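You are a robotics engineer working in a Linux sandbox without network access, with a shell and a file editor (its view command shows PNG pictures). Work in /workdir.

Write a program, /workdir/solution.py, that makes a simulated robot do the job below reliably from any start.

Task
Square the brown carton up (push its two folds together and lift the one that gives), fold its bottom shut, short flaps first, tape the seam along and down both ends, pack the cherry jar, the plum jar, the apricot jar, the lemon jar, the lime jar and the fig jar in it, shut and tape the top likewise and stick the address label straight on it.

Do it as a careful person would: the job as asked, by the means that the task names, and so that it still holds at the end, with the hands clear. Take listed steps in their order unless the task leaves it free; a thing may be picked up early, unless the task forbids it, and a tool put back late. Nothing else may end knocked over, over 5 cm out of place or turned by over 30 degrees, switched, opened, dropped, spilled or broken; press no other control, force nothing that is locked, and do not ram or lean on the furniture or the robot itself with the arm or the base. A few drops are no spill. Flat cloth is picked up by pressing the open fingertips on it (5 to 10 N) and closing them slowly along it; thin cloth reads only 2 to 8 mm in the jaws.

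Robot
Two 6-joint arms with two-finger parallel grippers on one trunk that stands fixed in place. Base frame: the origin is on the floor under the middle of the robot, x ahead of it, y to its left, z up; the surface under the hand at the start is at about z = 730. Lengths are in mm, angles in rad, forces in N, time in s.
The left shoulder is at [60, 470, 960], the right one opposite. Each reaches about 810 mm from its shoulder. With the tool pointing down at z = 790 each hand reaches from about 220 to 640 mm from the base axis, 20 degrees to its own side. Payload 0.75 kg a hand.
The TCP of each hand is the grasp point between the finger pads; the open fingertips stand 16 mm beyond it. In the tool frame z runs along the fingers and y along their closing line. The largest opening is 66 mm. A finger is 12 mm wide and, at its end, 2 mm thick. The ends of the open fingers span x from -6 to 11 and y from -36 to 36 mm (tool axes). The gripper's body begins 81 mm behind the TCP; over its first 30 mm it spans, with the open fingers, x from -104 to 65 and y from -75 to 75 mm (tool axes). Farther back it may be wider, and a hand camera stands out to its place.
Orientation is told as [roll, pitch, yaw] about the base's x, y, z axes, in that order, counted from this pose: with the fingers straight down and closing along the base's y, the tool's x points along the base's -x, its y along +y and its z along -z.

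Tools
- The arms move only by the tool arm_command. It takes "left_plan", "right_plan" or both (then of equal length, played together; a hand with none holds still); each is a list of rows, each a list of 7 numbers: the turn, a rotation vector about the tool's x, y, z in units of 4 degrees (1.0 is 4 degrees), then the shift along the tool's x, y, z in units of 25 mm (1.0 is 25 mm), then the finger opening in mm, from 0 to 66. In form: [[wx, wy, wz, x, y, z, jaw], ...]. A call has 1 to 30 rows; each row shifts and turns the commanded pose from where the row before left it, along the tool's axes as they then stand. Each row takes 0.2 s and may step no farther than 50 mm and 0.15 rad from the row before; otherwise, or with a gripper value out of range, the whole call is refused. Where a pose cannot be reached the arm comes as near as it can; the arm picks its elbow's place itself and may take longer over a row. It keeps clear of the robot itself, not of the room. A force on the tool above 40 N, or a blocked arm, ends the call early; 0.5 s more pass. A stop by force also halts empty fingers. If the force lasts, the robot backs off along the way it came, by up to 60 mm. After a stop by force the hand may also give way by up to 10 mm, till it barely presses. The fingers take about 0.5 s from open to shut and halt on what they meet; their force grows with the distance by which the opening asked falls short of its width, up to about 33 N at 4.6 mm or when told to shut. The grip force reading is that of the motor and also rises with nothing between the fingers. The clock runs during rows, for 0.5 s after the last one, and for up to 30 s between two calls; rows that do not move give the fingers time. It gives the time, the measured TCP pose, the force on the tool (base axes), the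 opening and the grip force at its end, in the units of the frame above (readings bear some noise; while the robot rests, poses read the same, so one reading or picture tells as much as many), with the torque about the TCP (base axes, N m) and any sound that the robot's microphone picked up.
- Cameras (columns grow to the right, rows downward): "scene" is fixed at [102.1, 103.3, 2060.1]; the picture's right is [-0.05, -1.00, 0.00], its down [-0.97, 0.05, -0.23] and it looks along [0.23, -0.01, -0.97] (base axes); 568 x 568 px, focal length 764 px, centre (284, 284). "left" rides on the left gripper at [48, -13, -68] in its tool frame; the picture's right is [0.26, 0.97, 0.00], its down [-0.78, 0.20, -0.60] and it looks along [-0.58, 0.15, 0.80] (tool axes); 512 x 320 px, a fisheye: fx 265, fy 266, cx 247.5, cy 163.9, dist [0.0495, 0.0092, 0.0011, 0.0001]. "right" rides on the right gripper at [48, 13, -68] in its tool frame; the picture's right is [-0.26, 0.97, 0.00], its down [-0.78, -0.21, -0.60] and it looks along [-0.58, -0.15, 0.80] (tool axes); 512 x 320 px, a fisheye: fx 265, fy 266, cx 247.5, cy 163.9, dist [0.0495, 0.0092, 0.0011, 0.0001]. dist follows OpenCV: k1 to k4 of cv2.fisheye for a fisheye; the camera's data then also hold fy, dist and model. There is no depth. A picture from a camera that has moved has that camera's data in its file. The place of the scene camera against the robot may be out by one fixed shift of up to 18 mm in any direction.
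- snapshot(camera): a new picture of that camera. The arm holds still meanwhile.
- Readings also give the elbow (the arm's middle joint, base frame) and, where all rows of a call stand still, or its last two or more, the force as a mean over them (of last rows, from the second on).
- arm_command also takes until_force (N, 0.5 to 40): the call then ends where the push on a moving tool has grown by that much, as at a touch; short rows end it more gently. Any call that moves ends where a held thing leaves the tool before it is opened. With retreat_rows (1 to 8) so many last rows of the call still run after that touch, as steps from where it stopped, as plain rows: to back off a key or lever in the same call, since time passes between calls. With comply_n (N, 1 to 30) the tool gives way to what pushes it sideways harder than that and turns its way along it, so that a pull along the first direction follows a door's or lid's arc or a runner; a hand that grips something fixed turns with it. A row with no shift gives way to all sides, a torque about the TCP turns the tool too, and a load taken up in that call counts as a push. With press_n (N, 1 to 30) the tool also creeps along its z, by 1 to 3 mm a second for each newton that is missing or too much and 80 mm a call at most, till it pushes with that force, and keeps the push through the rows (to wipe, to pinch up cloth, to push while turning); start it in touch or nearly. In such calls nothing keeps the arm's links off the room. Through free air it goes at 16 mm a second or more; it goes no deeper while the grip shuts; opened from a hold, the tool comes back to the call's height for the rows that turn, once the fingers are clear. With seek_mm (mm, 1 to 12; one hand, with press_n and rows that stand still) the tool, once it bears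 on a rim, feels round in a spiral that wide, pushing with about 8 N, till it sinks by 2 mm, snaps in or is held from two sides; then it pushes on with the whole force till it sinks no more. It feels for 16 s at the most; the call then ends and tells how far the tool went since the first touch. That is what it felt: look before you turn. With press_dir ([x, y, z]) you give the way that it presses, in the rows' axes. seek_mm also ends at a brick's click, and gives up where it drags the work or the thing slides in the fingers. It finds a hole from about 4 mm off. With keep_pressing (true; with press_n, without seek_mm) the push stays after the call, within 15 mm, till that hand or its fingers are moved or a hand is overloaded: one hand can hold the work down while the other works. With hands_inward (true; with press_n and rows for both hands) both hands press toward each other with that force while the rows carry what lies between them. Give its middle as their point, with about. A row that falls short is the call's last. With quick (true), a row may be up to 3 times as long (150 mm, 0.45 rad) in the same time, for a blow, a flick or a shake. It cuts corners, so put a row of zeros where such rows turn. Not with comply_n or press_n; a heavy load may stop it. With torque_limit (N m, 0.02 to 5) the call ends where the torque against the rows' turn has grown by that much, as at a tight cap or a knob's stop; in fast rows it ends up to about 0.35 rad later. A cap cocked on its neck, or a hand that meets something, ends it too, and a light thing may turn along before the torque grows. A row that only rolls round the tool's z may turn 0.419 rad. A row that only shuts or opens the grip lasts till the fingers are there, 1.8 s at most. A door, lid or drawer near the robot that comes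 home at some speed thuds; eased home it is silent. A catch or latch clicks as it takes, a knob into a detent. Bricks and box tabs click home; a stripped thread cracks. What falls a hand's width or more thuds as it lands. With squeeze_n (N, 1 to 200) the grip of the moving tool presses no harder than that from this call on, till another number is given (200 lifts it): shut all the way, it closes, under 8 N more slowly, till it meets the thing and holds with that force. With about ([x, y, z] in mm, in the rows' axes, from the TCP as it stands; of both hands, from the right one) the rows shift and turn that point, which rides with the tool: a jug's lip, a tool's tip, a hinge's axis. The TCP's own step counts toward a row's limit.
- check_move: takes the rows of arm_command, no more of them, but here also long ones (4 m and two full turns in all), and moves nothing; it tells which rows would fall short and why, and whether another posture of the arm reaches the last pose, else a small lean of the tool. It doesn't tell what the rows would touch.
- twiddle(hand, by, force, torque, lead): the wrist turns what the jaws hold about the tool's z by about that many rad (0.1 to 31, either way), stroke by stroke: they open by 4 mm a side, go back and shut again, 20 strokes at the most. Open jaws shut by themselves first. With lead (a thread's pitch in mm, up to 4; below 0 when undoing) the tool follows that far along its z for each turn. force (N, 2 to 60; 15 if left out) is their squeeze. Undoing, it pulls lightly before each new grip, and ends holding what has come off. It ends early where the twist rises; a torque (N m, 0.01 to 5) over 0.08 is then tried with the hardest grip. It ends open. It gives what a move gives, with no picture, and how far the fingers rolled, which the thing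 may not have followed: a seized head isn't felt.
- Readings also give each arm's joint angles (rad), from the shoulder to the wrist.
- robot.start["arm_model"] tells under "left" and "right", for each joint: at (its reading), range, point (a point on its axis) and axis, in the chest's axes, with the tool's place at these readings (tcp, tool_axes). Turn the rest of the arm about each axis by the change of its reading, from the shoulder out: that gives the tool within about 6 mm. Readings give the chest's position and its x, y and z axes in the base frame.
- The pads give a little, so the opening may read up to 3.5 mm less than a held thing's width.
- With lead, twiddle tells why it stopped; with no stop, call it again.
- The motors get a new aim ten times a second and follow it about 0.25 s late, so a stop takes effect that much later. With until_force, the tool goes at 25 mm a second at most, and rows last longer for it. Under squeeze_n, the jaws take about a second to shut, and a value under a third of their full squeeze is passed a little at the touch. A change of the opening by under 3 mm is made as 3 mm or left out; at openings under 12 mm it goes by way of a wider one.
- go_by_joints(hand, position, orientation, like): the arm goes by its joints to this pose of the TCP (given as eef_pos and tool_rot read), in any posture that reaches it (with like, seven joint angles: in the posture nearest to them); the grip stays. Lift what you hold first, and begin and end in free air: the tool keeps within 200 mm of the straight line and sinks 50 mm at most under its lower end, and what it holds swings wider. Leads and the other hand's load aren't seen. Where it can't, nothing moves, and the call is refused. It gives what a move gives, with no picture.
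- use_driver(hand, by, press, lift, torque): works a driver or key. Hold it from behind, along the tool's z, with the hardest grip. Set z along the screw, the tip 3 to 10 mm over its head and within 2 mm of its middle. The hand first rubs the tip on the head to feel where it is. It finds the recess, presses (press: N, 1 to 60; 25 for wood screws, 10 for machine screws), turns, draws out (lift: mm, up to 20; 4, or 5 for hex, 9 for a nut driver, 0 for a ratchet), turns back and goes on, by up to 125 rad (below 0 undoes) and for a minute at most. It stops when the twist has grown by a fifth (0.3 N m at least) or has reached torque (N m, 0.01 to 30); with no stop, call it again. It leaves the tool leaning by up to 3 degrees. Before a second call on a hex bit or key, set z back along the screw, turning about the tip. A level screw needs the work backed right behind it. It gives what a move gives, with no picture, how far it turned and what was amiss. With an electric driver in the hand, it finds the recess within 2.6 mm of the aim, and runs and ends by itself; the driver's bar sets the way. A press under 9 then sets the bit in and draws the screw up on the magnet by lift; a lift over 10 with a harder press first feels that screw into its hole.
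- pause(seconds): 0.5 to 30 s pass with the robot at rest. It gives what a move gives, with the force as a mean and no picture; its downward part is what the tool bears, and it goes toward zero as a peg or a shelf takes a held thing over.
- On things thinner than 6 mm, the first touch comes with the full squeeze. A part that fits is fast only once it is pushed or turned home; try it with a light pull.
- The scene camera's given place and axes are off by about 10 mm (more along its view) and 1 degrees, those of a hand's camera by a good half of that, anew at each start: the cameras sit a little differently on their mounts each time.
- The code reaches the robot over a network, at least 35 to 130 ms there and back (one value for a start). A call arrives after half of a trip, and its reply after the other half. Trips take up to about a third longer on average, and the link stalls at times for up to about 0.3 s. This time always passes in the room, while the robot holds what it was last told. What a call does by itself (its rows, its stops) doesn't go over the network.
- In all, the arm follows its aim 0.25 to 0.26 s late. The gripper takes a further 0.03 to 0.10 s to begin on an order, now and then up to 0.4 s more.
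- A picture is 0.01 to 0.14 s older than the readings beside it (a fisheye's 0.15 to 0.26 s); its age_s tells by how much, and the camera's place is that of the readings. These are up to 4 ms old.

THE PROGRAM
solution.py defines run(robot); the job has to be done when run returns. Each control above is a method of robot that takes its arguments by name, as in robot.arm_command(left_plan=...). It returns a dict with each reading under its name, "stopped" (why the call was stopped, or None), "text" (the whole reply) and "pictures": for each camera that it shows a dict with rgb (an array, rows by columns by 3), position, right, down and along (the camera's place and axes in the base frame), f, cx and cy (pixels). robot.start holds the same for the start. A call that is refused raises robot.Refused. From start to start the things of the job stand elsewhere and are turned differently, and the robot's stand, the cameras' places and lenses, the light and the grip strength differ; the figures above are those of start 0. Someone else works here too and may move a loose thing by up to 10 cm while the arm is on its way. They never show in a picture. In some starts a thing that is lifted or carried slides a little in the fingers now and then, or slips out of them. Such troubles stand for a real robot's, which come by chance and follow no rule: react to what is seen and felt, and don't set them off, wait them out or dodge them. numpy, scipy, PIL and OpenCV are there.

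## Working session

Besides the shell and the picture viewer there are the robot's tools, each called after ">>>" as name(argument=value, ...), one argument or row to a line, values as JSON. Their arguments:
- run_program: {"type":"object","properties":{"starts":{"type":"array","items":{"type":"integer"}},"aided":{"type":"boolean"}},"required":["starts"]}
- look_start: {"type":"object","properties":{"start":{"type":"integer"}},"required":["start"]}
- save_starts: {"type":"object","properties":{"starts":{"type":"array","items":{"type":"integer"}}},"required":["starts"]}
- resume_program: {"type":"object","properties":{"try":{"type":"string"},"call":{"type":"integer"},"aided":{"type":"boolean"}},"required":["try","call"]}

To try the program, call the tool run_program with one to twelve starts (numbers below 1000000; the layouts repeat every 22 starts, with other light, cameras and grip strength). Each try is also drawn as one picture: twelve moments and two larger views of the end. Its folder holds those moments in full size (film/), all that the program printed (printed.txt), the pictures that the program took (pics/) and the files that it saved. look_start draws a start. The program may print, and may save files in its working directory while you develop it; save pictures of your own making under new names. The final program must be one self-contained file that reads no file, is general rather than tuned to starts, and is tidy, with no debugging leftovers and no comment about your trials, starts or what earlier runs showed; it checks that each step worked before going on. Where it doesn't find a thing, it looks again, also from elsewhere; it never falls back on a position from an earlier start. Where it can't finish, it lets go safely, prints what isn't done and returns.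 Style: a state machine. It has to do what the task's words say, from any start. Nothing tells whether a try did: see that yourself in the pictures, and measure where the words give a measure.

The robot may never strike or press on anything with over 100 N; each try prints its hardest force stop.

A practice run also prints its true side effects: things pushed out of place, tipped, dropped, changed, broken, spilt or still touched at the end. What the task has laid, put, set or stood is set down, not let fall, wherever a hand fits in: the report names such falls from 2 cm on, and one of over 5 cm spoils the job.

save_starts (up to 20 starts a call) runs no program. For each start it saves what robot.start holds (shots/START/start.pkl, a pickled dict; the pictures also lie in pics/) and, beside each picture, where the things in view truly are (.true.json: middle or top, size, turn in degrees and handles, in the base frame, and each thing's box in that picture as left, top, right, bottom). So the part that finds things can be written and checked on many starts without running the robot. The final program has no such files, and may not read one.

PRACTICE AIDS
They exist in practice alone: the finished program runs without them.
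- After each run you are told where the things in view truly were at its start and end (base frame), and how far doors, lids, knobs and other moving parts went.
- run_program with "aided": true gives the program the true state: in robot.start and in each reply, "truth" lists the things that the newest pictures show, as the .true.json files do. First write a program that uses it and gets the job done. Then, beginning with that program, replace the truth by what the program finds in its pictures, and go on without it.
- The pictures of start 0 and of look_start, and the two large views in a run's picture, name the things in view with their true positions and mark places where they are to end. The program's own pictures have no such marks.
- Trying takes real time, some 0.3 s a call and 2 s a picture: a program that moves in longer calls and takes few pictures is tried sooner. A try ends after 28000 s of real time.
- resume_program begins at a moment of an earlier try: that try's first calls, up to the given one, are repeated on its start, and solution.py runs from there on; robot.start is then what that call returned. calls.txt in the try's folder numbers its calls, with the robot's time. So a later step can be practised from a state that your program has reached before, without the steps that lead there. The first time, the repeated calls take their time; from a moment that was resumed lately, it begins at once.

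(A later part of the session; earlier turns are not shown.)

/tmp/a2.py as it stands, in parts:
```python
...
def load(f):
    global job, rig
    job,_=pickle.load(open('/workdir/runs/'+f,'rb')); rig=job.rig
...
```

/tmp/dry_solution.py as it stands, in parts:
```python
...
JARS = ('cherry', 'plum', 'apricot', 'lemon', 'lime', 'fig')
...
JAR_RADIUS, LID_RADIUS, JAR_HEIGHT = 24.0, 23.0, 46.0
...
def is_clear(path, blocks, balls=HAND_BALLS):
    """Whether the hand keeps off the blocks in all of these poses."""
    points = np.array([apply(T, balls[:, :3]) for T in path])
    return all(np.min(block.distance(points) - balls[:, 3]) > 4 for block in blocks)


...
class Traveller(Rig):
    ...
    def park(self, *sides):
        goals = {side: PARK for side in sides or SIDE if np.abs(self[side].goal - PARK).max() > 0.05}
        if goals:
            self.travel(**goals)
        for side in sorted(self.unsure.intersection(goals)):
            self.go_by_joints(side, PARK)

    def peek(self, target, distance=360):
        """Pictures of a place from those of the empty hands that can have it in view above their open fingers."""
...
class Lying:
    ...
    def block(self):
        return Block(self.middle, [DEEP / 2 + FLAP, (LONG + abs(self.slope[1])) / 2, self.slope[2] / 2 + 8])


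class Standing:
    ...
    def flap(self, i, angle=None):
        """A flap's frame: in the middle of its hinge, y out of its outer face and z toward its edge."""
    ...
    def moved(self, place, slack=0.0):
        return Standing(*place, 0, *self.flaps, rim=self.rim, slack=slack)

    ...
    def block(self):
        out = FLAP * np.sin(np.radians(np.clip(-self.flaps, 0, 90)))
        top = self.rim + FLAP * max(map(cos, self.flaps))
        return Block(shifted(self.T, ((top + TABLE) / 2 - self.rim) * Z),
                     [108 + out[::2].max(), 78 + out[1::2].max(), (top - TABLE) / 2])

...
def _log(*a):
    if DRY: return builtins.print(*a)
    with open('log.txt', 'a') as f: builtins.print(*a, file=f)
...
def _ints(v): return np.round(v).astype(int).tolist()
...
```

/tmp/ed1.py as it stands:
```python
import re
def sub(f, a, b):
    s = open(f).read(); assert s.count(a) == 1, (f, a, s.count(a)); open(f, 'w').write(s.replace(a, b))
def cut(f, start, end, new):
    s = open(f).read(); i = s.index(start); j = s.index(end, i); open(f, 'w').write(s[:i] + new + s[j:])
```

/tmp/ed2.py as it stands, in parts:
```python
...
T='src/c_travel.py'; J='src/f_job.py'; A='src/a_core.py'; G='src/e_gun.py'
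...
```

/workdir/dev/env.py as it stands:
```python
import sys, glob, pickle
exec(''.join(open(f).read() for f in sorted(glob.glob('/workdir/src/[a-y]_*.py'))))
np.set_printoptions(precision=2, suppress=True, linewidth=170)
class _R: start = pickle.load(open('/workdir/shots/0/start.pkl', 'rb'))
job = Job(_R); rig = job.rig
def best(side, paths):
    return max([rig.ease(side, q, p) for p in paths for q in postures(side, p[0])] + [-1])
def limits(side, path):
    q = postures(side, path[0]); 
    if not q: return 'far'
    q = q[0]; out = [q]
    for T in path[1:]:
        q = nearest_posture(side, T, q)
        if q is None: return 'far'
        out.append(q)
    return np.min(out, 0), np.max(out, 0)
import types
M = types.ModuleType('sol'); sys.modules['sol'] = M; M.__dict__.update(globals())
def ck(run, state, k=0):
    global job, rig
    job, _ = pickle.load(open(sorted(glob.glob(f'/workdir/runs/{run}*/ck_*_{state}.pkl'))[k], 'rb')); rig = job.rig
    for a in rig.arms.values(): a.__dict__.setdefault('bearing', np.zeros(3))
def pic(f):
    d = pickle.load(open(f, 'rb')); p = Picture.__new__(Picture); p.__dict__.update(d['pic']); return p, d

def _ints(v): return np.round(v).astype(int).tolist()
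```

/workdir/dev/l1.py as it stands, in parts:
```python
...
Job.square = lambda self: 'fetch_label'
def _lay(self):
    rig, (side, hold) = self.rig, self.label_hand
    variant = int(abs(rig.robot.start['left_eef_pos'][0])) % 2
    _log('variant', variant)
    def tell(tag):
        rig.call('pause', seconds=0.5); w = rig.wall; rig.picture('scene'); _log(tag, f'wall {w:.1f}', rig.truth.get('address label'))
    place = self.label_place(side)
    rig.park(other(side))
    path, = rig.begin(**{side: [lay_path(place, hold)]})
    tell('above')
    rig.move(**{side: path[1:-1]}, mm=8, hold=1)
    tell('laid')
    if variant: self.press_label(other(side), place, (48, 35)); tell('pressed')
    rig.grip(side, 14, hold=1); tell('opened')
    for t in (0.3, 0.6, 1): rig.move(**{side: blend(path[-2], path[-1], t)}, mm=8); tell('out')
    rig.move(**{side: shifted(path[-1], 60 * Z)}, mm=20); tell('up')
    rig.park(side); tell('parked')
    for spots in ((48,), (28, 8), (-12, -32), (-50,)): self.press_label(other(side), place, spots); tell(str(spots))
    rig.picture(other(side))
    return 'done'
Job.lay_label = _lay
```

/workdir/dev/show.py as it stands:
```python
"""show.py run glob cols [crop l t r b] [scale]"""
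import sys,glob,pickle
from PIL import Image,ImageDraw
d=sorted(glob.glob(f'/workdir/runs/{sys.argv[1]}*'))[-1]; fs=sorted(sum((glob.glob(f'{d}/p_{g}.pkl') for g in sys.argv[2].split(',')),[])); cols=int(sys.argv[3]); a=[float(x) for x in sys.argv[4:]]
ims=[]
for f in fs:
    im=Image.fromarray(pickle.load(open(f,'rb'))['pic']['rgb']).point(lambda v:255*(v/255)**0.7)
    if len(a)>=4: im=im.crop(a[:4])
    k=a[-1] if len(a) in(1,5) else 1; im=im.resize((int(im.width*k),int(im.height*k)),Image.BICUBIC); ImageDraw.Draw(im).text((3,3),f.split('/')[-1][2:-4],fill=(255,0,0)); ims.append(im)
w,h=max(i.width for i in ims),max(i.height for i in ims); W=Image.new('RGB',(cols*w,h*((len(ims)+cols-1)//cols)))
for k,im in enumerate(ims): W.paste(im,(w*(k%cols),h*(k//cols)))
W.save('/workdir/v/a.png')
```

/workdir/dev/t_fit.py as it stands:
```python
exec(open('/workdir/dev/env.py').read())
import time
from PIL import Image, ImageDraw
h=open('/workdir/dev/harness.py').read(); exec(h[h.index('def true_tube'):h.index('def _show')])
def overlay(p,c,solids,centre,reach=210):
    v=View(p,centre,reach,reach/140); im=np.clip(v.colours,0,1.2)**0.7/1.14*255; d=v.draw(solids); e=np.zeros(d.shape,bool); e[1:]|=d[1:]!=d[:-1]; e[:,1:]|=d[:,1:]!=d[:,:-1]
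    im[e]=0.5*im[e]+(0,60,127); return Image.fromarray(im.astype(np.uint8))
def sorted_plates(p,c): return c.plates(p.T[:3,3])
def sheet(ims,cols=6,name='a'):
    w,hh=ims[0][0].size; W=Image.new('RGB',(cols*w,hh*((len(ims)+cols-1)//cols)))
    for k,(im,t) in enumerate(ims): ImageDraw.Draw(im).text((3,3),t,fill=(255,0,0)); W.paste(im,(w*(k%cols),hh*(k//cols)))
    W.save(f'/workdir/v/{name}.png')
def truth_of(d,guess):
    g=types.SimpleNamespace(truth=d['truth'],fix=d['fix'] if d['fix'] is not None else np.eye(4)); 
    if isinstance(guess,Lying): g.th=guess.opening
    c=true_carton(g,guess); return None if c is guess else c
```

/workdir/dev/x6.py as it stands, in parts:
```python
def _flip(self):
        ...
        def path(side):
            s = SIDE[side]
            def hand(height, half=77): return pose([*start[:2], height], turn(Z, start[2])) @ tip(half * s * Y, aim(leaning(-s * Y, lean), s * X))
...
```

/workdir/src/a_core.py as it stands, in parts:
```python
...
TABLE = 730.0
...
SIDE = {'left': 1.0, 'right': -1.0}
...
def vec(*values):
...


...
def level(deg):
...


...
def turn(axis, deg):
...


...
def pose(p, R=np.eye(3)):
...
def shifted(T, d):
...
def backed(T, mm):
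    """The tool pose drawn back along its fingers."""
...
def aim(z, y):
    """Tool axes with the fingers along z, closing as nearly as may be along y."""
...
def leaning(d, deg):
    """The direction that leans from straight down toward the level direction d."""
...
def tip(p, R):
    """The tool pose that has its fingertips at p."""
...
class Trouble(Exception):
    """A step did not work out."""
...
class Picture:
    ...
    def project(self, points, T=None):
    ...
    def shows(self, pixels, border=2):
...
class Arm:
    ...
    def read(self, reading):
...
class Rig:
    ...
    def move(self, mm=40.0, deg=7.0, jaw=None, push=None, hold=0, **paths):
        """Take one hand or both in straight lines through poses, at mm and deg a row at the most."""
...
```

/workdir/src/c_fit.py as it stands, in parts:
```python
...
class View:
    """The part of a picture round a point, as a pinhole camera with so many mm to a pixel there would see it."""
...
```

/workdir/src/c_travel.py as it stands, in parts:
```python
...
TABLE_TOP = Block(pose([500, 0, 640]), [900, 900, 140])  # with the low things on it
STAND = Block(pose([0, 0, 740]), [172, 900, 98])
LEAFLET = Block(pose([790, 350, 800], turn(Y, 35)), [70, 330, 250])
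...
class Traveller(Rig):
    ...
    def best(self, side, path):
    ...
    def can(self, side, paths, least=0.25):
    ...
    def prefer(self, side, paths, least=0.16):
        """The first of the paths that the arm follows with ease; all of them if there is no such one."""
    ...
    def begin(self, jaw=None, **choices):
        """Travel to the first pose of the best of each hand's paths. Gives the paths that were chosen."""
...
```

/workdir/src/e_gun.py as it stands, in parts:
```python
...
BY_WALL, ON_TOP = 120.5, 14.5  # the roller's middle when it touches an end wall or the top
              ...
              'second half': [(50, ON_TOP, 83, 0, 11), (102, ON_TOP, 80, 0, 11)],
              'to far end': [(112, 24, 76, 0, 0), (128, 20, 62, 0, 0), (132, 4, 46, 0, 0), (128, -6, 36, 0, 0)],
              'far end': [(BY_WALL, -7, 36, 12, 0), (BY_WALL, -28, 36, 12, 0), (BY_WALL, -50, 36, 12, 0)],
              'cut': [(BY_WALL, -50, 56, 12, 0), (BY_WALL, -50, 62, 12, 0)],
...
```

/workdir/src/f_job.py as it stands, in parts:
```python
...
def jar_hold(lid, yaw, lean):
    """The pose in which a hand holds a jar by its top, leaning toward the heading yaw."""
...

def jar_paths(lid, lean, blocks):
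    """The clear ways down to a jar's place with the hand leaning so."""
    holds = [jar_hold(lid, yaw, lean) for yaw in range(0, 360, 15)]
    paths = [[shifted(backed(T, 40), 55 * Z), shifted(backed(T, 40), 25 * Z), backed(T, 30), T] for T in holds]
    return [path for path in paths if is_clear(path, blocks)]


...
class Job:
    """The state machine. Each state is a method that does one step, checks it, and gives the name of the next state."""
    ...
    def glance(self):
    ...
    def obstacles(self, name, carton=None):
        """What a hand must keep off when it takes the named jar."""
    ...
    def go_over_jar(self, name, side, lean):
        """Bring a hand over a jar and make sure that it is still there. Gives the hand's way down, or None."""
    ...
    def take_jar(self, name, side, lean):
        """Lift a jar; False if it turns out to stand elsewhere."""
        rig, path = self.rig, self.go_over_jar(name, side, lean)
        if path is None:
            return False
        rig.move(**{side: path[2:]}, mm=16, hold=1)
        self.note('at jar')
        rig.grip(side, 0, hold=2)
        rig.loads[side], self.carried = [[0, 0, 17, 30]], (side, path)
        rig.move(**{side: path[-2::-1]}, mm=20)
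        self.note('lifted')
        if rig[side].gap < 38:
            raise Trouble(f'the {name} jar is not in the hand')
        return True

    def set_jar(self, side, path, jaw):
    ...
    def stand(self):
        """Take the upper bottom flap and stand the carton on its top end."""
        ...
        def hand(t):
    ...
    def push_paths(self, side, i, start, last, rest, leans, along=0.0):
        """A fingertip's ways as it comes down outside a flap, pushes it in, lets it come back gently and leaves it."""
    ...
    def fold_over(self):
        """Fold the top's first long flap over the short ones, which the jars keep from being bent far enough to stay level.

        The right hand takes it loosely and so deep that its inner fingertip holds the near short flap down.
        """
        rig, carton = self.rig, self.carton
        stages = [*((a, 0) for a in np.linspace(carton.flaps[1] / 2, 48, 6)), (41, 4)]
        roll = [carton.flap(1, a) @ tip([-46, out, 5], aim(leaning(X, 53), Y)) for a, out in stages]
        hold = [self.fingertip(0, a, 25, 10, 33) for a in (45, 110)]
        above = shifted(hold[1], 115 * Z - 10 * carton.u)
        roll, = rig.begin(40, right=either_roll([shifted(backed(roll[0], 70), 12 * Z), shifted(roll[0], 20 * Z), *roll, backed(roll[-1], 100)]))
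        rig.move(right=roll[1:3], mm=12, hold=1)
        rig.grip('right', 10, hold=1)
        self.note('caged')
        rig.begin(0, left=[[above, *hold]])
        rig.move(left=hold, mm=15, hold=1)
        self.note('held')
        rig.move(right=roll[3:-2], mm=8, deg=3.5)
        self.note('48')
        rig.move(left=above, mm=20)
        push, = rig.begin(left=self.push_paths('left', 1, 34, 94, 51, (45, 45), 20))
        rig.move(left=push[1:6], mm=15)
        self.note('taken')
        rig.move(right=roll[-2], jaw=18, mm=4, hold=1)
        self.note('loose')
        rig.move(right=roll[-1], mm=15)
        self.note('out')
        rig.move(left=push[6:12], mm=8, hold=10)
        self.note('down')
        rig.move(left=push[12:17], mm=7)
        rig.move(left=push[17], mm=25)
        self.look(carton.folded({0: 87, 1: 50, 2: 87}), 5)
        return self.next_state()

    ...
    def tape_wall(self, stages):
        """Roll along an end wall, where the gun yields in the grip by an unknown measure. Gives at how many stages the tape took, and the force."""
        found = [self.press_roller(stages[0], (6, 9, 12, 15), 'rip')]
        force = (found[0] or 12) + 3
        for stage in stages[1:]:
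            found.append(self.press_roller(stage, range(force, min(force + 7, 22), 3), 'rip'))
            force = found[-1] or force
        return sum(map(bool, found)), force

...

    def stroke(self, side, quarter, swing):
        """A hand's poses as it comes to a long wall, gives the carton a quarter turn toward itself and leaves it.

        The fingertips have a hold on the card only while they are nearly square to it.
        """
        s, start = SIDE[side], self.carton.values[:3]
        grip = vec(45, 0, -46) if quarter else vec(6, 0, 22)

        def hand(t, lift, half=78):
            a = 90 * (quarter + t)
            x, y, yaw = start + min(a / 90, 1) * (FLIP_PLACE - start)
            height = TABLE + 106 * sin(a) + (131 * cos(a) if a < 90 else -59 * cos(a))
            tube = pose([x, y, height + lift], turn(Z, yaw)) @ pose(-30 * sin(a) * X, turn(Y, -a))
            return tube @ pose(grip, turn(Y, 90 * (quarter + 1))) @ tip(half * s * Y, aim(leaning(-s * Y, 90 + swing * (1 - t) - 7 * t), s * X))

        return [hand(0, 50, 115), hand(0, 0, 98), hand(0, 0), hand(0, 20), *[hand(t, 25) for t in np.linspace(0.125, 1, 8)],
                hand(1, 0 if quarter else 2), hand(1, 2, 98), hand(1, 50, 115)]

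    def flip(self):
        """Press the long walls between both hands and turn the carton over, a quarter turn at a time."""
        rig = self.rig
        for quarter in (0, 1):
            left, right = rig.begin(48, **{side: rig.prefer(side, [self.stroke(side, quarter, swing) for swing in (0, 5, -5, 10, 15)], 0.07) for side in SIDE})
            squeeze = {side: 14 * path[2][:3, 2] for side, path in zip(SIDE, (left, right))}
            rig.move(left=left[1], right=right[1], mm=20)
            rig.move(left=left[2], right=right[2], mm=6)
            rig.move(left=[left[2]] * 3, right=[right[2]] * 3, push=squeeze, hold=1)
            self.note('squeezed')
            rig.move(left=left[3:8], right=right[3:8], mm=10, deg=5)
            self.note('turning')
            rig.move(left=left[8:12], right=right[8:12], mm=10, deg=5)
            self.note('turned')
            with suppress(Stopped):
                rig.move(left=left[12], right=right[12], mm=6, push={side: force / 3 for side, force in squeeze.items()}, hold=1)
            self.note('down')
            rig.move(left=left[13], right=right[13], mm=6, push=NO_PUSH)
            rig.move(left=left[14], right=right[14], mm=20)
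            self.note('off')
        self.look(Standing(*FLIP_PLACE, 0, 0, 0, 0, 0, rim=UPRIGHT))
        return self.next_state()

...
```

```bash
cd /workdir && python3 - <<'EOF'
exec(open('/tmp/ed1.py').read())
f='src/f_job.py'
# fold_over
sub(f, """        stages = [*((a, 0) for a in np.linspace(carton.flaps[1] / 2, 48, 6)), (41, 4)]
        roll = [carton.flap(1, a) @ tip([-46, out, 5], aim(leaning(X, 53), Y)) for a, out in stages]
""", """        stages = [*((a, 0, 5) for a in np.linspace(carton.flaps[1] / 2, 48, 6)), (44, 4, 5), (44, 3, 16), (44, 7, 28)]
        roll = [carton.flap(1, a) @ tip([-46, out, up], aim(leaning(X, 53), Y)) for a, out, up in stages]
""")
sub(f, "*roll, backed(roll[-1], 100)]))", "*roll, backed(roll[-1], 85)]))")
sub(f, "rig.move(right=roll[3:-2], mm=8, deg=3.5)\n        self.note('48')", "rig.move(right=roll[3:-4], mm=8, deg=3.5)\n        self.note('48')")
sub(f, "self.push_paths('left', 1, 34, 94, 51, (45, 45), 20))", "self.push_paths('left', 1, 38, 94, 51, (45, 45), 20))")
sub(f, """        rig.move(right=roll[-2], jaw=18, mm=4, hold=1)
        self.note('loose')
""", """        rig.move(right=roll[-4:-2], jaw=18, mm=4, hold=1)
        self.note('loose')
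        rig.move(right=roll[-2], jaw=40, mm=8, hold=1)
        self.note('wide')
""")
# flip
sub(f, "def stroke(self, side, quarter, swing):", "def stroke(self, side, quarter, along, swing):")
sub(f, "grip = vec(45, 0, -46) if quarter else vec(6, 0, 22)", "grip = vec(45, 0, -46) if quarter else vec(along, 0, 22)")
sub(f, """    def flip(self):
""", """    def strokes(self, quarter):
        \"\"\"Both hands' strokes, at the first place along the walls where they have room.\"\"\"
        for along in (6, 25, 45, -15)[self.tries:]:
            paths = {side: self.rig.prefer(side, [self.stroke(side, quarter, along, swing) for swing in (0, 5, -5, 10, 15)], 0.07) for side in SIDE}
            if all(self.rig.can(side, paths[side], 0.045) for side in SIDE):
                break
        return paths

    def flip(self):
""")
sub(f, "rig.begin(48, **{side: rig.prefer(side, [self.stroke(side, quarter, swing) for swing in (0, 5, -5, 10, 15)], 0.07) for side in SIDE})", "rig.begin(48, **self.strokes(quarter))")
sub('src/c_travel.py', "[172, 900, 98]", "[182, 900, 98]")
# far end
sub('src/e_gun.py', "(128, -6, 36, 0, 0)]", "(128, -7, 36, 0, 0)]")
sub('src/e_gun.py', "'far end': [(BY_WALL, -7, 36, 12, 0)", "'far end': [(BY_WALL, -8, 36, 12, 0)")
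sub(f, "range(force, min(force + 7, 22), 3), 'rip'))", "range(force, min(force + (4 if all(found[:2]) and len(found) > 1 else 7), 22), 3), 'rip'))")
EOF
cat > /tmp/k2.py <<'EOF'
import sys, glob, re, pickle
sys.path.insert(0, '/workdir/dev')
from env import *
from env import _ints
job, st = pickle.load(open(glob.glob('runs/101_start87/ck_*_flip.pkl')[0], 'rb')); g = job.rig; job.tries = 0
for place in [(344,45,38),(313,23,44),(320,30,37),(300,10,37),(330,40,48),(360,60,37),(370,40,37),(340,20,30),(340,70,45),(315,60,40),(355,25,45)]:
    job.carton = job.carton.moved(place)
    print(place, [[round(max(g.best(side, job.stroke(side, 0, along, sw)) for sw in (0,5,-5,10,15)), 2) for side in SIDE] for along in (6, 25, 45, -15)])
EOF
timeout 500 python3 /tmp/k2.py | sed 's/np.float64//g'; grep -n -B3 -A25 'TROUBLE' runs/101_start84/log.txt | grep -v '     #' | head -40 | cut -c1-200; ls runs/101_start84 | grep -E '_6[1-5][0-9]_'
```

```text
(344, 45, 38) [[(0.1), (0.27)], [(0.1), (0.22)], [(0.14), (0.16)], [(0.1), (0.32)]]
(313, 23, 44) [[(0.02), (0.29)], [(0.1), (0.24)], [(0.1), (0.18)], [(-0.14), (0.33)]]
(320, 30, 37) [[(0.1), 0.35], [(0.1), (0.31)], [(0.1), (0.26)], [(0.1), (0.33)]]
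(300, 10, 37) [[(0.1), 0.35], [(0.1), 0.35], [(0.1), (0.33)], [(-0.07), (0.33)]]
(330, 40, 48) [[(0.07), (0.16)], [(0.1), (0.09)], [(0.1), (0.01)], [(-0.07), (0.22)]]
(360, 60, 37) [[(0.11), (0.23)], [(0.16), (0.17)], [(0.22), (0.1)], [(0.1), (0.28)]]
(370, 40, 37) [[(0.14), (0.23)], [(0.22), (0.18)], [(0.28), (0.11)], [(0.1), (0.29)]]
(340, 20, 30) [[(0.16), 0.35], [(0.25), 0.35], [(0.3), (0.32)], [(0.1), (0.33)]]
(340, 70, 45) [[(0.1), (0.13)], [(0.1), (0.06)], [(0.1), (-0.04)], [(0.1), (0.2)]]
(315, 60, 40) [[(0.1), (0.29)], [(0.1), (0.24)], [(0.1), (0.18)], [(-0.0), (0.33)]]
(355, 25, 45) [[(0.1), (0.16)], [(0.1), (0.1)], [(0.1), (0.01)], [(0.1), (0.22)]]
787-  [952] lifted R e[2,0,-1] 1d F[-1,-1,-6] g48 S[342,1,43,0,-43,-40,-34,-41] t[-0.0,-0.01,843.62]
788-  note: ['stopped in row 1 (right hand): the held thing left the tool; the commanded pose is now the measured one']
790:TROUBLE pack a move was cut short: stopped in row 1 (right hand): the held thing left the tool; the commanded pose is now the measured one [2171, 903, 2449, 898, 886, 410, 435]
791-  [953] at R e[0,0,1] 0d F[0,0,1] g0 S[342,1,43,0,-43,-40,-34,-41] t[-0.0,-0.01,843.62]
792-recover @619
800-  [967] look 623-631 [0.97] S[343,1,43,0,-41,-39,-31,-43] err[0.9,-0.2,-0.6,0.0,-0.1,1.6,3.1,-1.4]
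801-pack @631
809-  note: ["left hand out of reach, approached as far as the arm can: row 21 (row 21: the arm would meet the robot's body; short by 20.0 mm and 0.052 rad)"]
812:TROUBLE pack a move was cut short: out of reach [2170, 1599, 1588, 1554, 1530, 923, 2449, 896, 410, 435]
813-  [987] at L e[0,0,-1] 0d F[2,0,4] g66 S[342,1,43,0,-41,-39,-34,-41] t[-0.01,-0.01,843.79]
814-recover @644
821-  [998] look 647-655 [0.97] S[343,1,43,0,-41,-39,-32,-43] err[0.9,-0.2,-0.6,0.0,-0.1,1.6,2.5,-1.4]
822-pack @655
832-  OFF left [-0.09 -1.41  2.72 -0.1   1.23  0.19] [-0.29 -1.41  2.73  0.    1.21 -0.  ]
--
845:TROUBLE pack the fig jar is not to be seen [2170, 1599, 1588, 1554, 1535]
846-  [1040] at S[342,2,44,0,-41,-40,-34,-41] t[0.0,0.0,843.2]
847-recover @692
854-  [1049] look 695-701 [0.97] S[343,1,43,0,-41,-39,-32,-43] err[0.9,-0.2,-0.6,0.0,-0.1,1.6,2.5,-1.4]
855-pack @701
--
875:TROUBLE pack the fig jar is not to be seen [2170, 1599, 1588, 1554, 1535]
876-  [1090] at S[342,2,44,0,-41,-40,-34,-41] t[0.0,0.0,843.2]
877-recover @736
884-  [1098] look 739-745 [0.97] S[343,1,43,0,-41,-39,-32,-43] err[1.0,-0.4,-0.6,0.0,-0.1,1.6,2.5,0.0]
885-pack @745
893-  OFF left [-0.11 -1.42  2.73 -0.1   1.22  0.2 ] [-0.29 -1.41  2.73  0.    1.21 -0.  ]
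--
906:TROUBLE pack the fig jar is not to be seen [2170, 1599, 1588, 1554, 1535]
907-  [1139] at S[342,2,44,0,-41,-40,-34,-41] t[0.0,0.0,843.2]
908-recover @780
915-  [1147] look 783-789 [0.97] S[343,1,43,0,-41,-39,-32,-43] err[0.9,-0.2,-0.6,0.0,-0.1,1.6,2.5,-1.4]
916-pack @789
925-  OFF left [-0.14 -1.42  2.73 -0.08  1.22  0.15] [-0.29 -1.41  2.73  0.    1.21 -0.  ]
--
938:TROUBLE pack the fig jar is not to be seen [2170, 1599, 1588, 1554, 1535]
939-  [1190] at S[342,2,44,0,-41,-40,-34,-41] t[0.0,0.0,843.2]
940-recover @825
947-  [1198] look 828-834 [0.97] S[343,1,43,0,-41,-39,-32,-43] err[1.3,-0.2,-0.6,0.3,-0.1,1.6,2.5,-1.4]
948-pack @834
ck_619_recover.pkl
ck_631_pack.pkl
ck_644_recover.pkl
ck_655_pack.pkl
p_614_right.pkl
p_619_scene.pkl
p_626_left.pkl
p_627_right.pkl
p_631_scene.pkl
p_638_right.pkl
p_641_left.pkl
p_642_right.pkl
p_644_scene.pkl
p_650_left.pkl
p_651_right.pkl
p_655_scene.pkl
```

```bash
cd /workdir && python3 dev/show.py 101_start84 'p_614_*,p_627_*,p_638_*,p_642_*' 2 1.4; python3 - <<'EOF'
import pickle
d = pickle.load(open('/workdir/runs/101_start84/p_638_right.pkl','rb'))
for k,v in d['truth'].items():
    if 'jar' in k: print(v)
print(d['fix'])
d = pickle.load(open('/workdir/runs/101_start84/p_614_right.pkl','rb'))
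for k,v in d['truth'].items():
    if 'fig' in k: print(v)
EOF
```

```text
{'name': 'cherry jar', 'centre': [364.0, 67.0, 760.0], 'size': [48.0, 48.0, 46.0], 'yaw': 53.0, 'tilt': 0, 'foot_top_z': [737.0, 783.0]}
{'name': 'plum jar', 'centre': [324.0, 23.0, 757.0], 'size': [48.0, 48.0, 46.0], 'yaw': 37.0, 'tilt': 0, 'foot_top_z': [733.0, 780.0]}
{'name': 'apricot jar', 'centre': [362.0, -17.0, 756.0], 'size': [48.0, 48.0, 46.0], 'yaw': 16.0, 'tilt': 0, 'foot_top_z': [733.0, 779.0]}
{'name': 'lemon jar', 'centre': [412.0, 26.0, 760.0], 'size': [48.0, 48.0, 46.0], 'yaw': -57.0, 'tilt': 0, 'foot_top_z': [737.0, 783.0]}
{'name': 'lime jar', 'centre': [277.0, -16.0, 760.0], 'size': [48.0, 48.0, 46.0], 'yaw': 113.0, 'tilt': 0, 'foot_top_z': [737.0, 783.0]}
{'name': 'fig jar', 'centre': [255.0, -183.0, 754.0], 'size': [48.0, 48.0, 46.0], 'yaw': 162.0, 'tilt': 90, 'foot_top_z': [723.0, 785.0]}
[[ 1.          0.          0.          0.02609817]
 [ 0.          1.          0.         -3.73608682]
 [ 0.          0.          1.          0.        ]
 [ 0.          0.          0.          1.        ]]
{'name': 'fig jar', 'centre': [240.0, -217.0, 753.0], 'size': [48.0, 48.0, 46.0], 'yaw': 153.0, 'tilt': 0, 'foot_top_z': [730.0, 776.0]}Traceback (most recent call last):
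  File "/workdir/dev/show.py", line 10, in <module>
    w,h=max(i.width for i in ims),max(i.height for i in ims); W=Image.new('RGB',(cols*w,h*((len(ims)+cols-1)//cols)))
        ~~~^^^^^^^^^^^^^^^^^^^^^^
ValueError: max() iterable argument is empty
```

View /workdir/v/a.png

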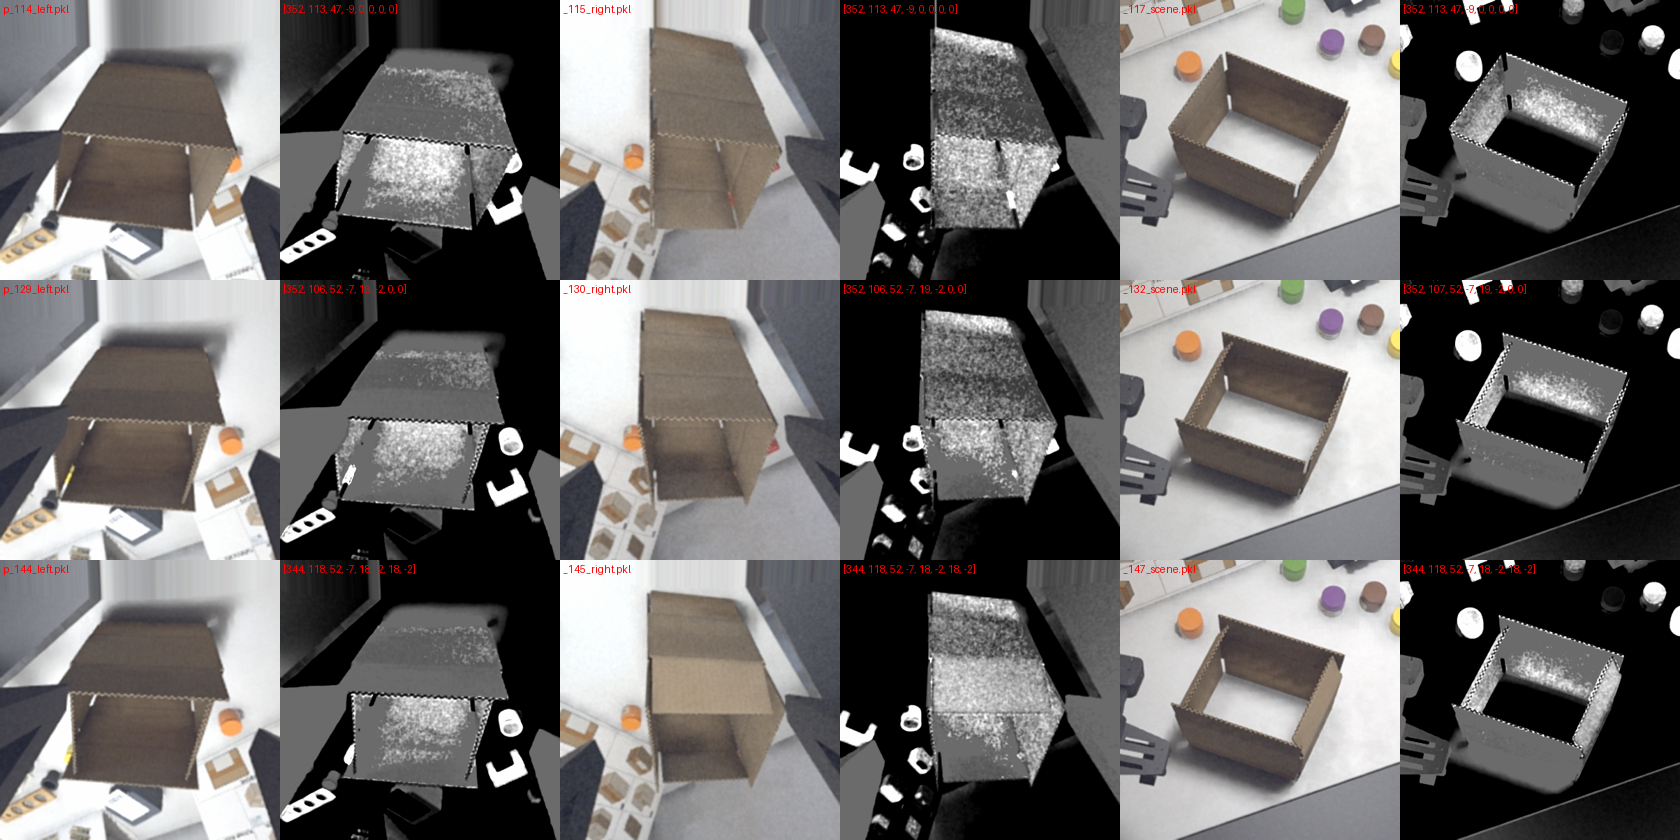

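```bash
cd /workdir && cat > /tmp/j1.py <<'EOF'
exec(open('/workdir/dev/t_fit.py').read())
ims = []
c = vec(255, -187, 754)
for f in sorted(glob.glob('runs/101_start84/p_*.pkl'), key=lambda f: int(f.split('p_')[1].split('_')[0])):
    n = int(f.split('p_')[1].split('_')[0])
    if not (n in (614,) or 619 <= n <= 692): continue
    p, D = pic(f)
    if not p.shows(p.project(c), 10): continue
    v = View(p, c, 70, 0.5); im = np.clip(v.colours, 0, 1.2) ** 0.8 / 1.16 * 255
    ims.append((Image.fromarray(im.astype(np.uint8)), f"{f.split('/')[-1]} {_ints(p.T[:3,3])}"))
print(len(ims)); sheet(ims[:15], 5)
EOF
python3 /tmp/j1.py
```

```text
19
```

View /workdir/v/a.png

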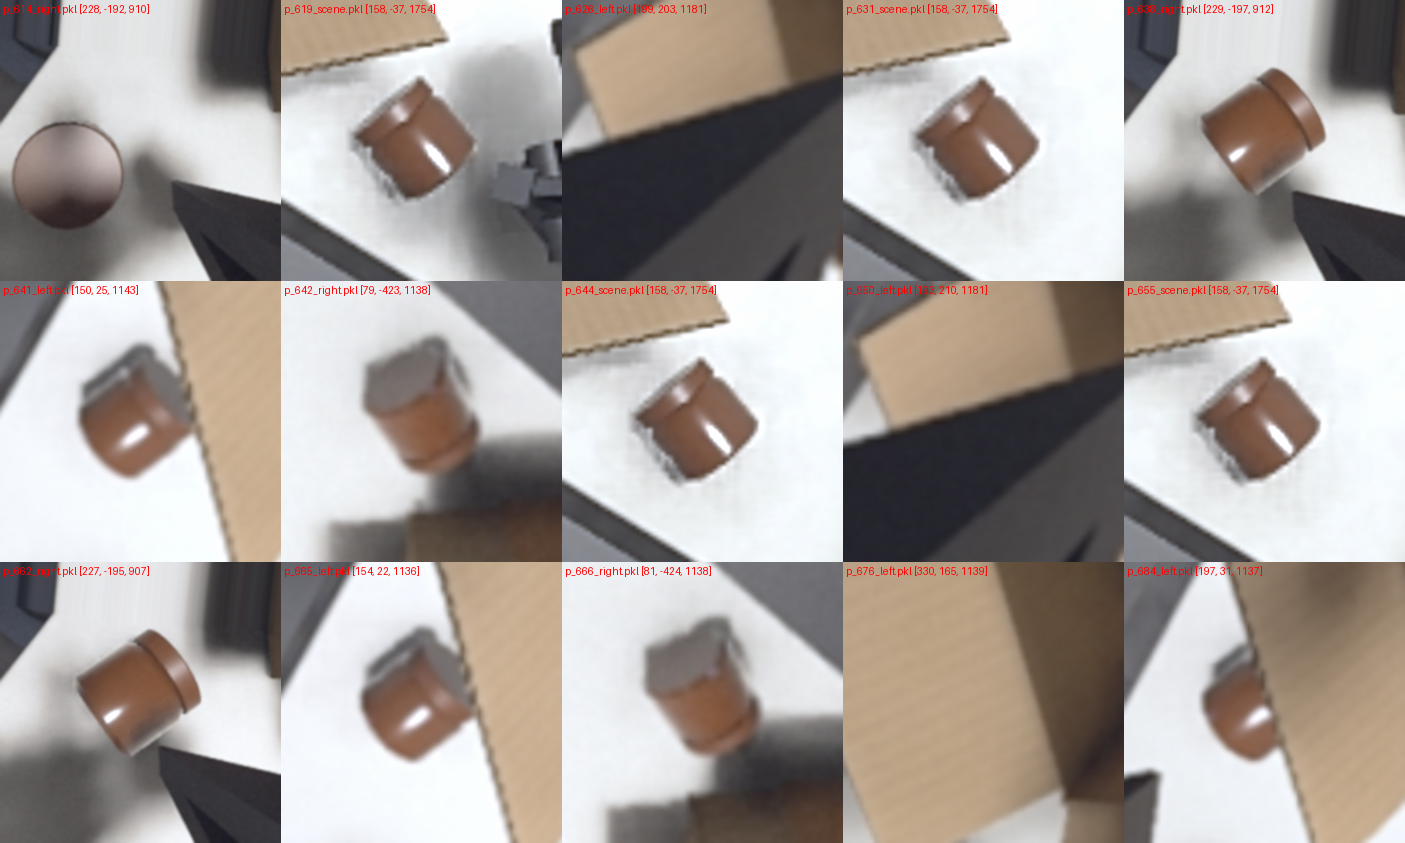

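```bash
cd /workdir && for f in runs/09[0-9]_*/log.txt runs/10*_*/log.txt; do grep -B3 -A0 -E "TROUBLE.*(held thing left|slipped|not in the hand)" $f | grep -E "TROUBLE|     #" | tail -3 | cut -c1-190 | sed "s|^|${f:5:11} |" ; done | grep -E "TROUBLE" | sed -e 's/a move was cut short: //' -e 's/; the commanded pose is now the measured one//' | cut -c1-170; cat dev/mk.py | head -40
```

```text
096_start0/ TROUBLE make_room stopped in row 1 (right hand): the held thing left the tool [1596, 1589, 1576, 868, 2292, 863, 851, 408]
096_start0/ TROUBLE fetch_gun stopped in row 16 (left hand): the held thing left the tool [1867, 384, 408]
096_start1/ TROUBLE fold_over stopped in row 6 (right hand): the held thing left the tool [1777, 384, 408]
096_start1/ TROUBLE fold_over stopped in row 5 (right hand): the held thing left the tool [1777, 384, 408]
096_start12 TROUBLE fold_over stopped in row 1 (right hand): the held thing left the tool [1779, 384, 408]
096_start12 TROUBLE fold_over stopped in row 6 (right hand): the held thing left the tool [1777, 384, 408]
096_start14 TROUBLE make_room the cherry jar is not in the hand [1596, 1589, 1575, 1542]
096_start9/ TROUBLE fetch_gun stopped in row 5 (left hand): the held thing left the tool [1867, 384, 408]
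097_start4/ TROUBLE make_room stopped in row 6 (right hand): the held thing left the tool [1596, 1589, 1575, 1539, 384, 408]
098_start24 TROUBLE pack stopped in row 5 (right hand): the held thing left the tool [2114, 1581, 391, 404, 429]
098_start36 TROUBLE make_room stopped in row 6 (right hand): the held thing left the tool [1638, 1631, 1617, 1581, 391, 404, 429]
100_start64 TROUBLE return_gun stopped in row 23 (left hand): the held thing left the tool [2031, 896, 2410, 891, 879, 409, 434]
101_start82 TROUBLE pack stopped in row 6 (right hand): the held thing left the tool [2170, 1606, 397, 410, 435]
101_start84 TROUBLE pack stopped in row 1 (right hand): the held thing left the tool [2171, 903, 2449, 898, 886, 410, 435]
"""mk.py [from=RUN:state[:k]] [first=state] [stop=state] [quiet] [see] [extra files] -> solution.py"""
import sys, glob, base64, os, py_compile
os.chdir('/workdir'); o = dict(a.split('=') for a in sys.argv[1:] if '=' in a); extra = [a for a in sys.argv[1:] if a.endswith('.py')]
src = ''.join(open(f).read() for f in sorted(glob.glob('src/[a-y]_*.py')))
resume = None
if 'from' in o:
    run, state, *k = o['from'].split(':'); d = sorted(glob.glob(f'runs/{run}*'))[-1]
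    f = sorted(glob.glob(f'{d}/ck_*_{state}.pkl'))[int(k[0]) if k else 0]; resume = base64.b64encode(open(f, 'rb').read()).decode()
    n = int(os.path.basename(f).split('_')[1]); print('resume', os.path.basename(d), n, open(d + '/calls.txt').read().split('\n')[n - 1])
src += f"\nRESUME = {resume!r}\nFIRST = {o.get('first')!r}\nSTOP = {o.get('stop')!r}\nTROUBLES = {o.get('troubles', 99)}\nSHADOW = {'shadow' in sys.argv}\n"
src += open('dev/harness.py').read() + ''.join(open(f).read() for f in extra)
if 'final' in sys.argv: src = ''.join(l for f in sorted(glob.glob('src/[a-y]_*.py')) for l in open(f) if 'self.note(' not in l)
open('solution.py', 'w').write(src); py_compile.compile('solution.py', doraise=True)
```

```bash
cd /workdir && python3 - <<'EOF'
exec(open('/tmp/ed1.py').read())
f='src/f_job.py'
sub(f, '''def jar_paths(lid, lean, blocks):
    """The clear ways down to a jar's place with the hand leaning so."""
    holds = [jar_hold(lid, yaw, lean) for yaw in range(0, 360, 15)]
    paths = [[shifted(backed(T, 40), 55 * Z), shifted(backed(T, 40), 25 * Z), backed(T, 30), T] for T in holds]
    return [path for path in paths if is_clear(path, blocks)]
''', '''def ways_down(holds, blocks):
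    """The clear ways down to these poses of the hand."""
    paths = [[shifted(backed(T, 40), 55 * Z), shifted(backed(T, 40), 25 * Z), backed(T, 30), T] for T in holds]
    return [path for path in paths if is_clear(path, blocks)]


def jar_paths(lid, lean, blocks):
    """The clear ways down to a jar's place with the hand leaning so."""
    return ways_down([jar_hold(lid, yaw, lean) for yaw in range(0, 360, 15)], blocks)


def fallen_paths(jars, lean, blocks):
    """The clear ways down to lying jars, for a hold in which the hand leans so when they stand."""
    return ways_down([jar @ jar_hold(0 * Z, 180 * (lean < 0), lean) for jar in jars], blocks)
''')
sub(f, '''        rig, path = self.rig, self.go_over_jar(name, side, lean)
        if path is None:
            return False
        rig.move(**{side: path[2:]}, mm=16, hold=1)
''', '''        path = self.go_over_jar(name, side, lean)
        if path:
            self.lift_jar(name, side, path)
        return bool(path)

    def lift_jar(self, name, side, path):
        rig = self.rig
        rig.move(**{side: path[2:]}, mm=16, hold=1)
''')
sub(f, '''            raise Trouble(f'the {name} jar is not in the hand')
        return True
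''', '''            raise Trouble(f'the {name} jar is not in the hand')
''')
open('src/d_fallen.py', 'w').write('''

# ---------------------------------------------------------------- a jar that has fallen on its side


def fallen_pose(x, y, yaw):
    """The pose of a jar that lies there with its lid toward a heading: in the middle of the lid, x down and z out of it."""
    return pose(vec(x, y, TABLE + JAR_RADIUS) + JAR_HEIGHT / 2 * level(yaw), turn(Z, yaw) @ turn(Y, 90))
''')
open('dev/j1.py', 'w').write('''
def _lay(self):
    rig = self.rig; rng = np.random.default_rng(int(self.jars['fig'][0] * 100))
    for name in JARS:
        if name not in LAY: continue
        p, blocks, done = self.jars[name], self.obstacles(name) + [self.carton.block()], False
        for lean in rng.permutation([52, -42]):
            for side in ('right', 'left'):
                for yaw in rng.permutation(np.arange(0, 360, 13)):
                    paths = fallen_paths([shifted(fallen_pose(*p[:2], yaw), Z)], lean, blocks)
                    if not done and paths and rig.can(side, paths, 0.1) and rig.can(side, jar_paths(p, lean, self.obstacles(name)), 0.1):
                        if self.take_jar(name, side, lean):
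                            self.set_jar(side, *rig.begin(**{side: paths}), jaw=66); done = True
                            _log('laid', name, side, lean, _ints(p), yaw, rig.truth.get(name + ' jar'))
                            rig.state = f'fallen {name} {yaw}'
                            rig.peek(p, 240); self.glance(); rig.peek(p); rig.park(); self.glance(); rig.state = 'x'
        if not done: _log('not laid', name)
    if not RIGHT: raise _Stop
    return 'make_room'
LAY, RIGHT = JARS, False
_survey = Job.survey
def _s2(self):
    _survey(self); return 'lay'
Job.survey = _s2; Job.lay = _lay
''')
EOF
python3 dev/mk.py troubles=3 dev/j1.py
```

```text
(no output)
```

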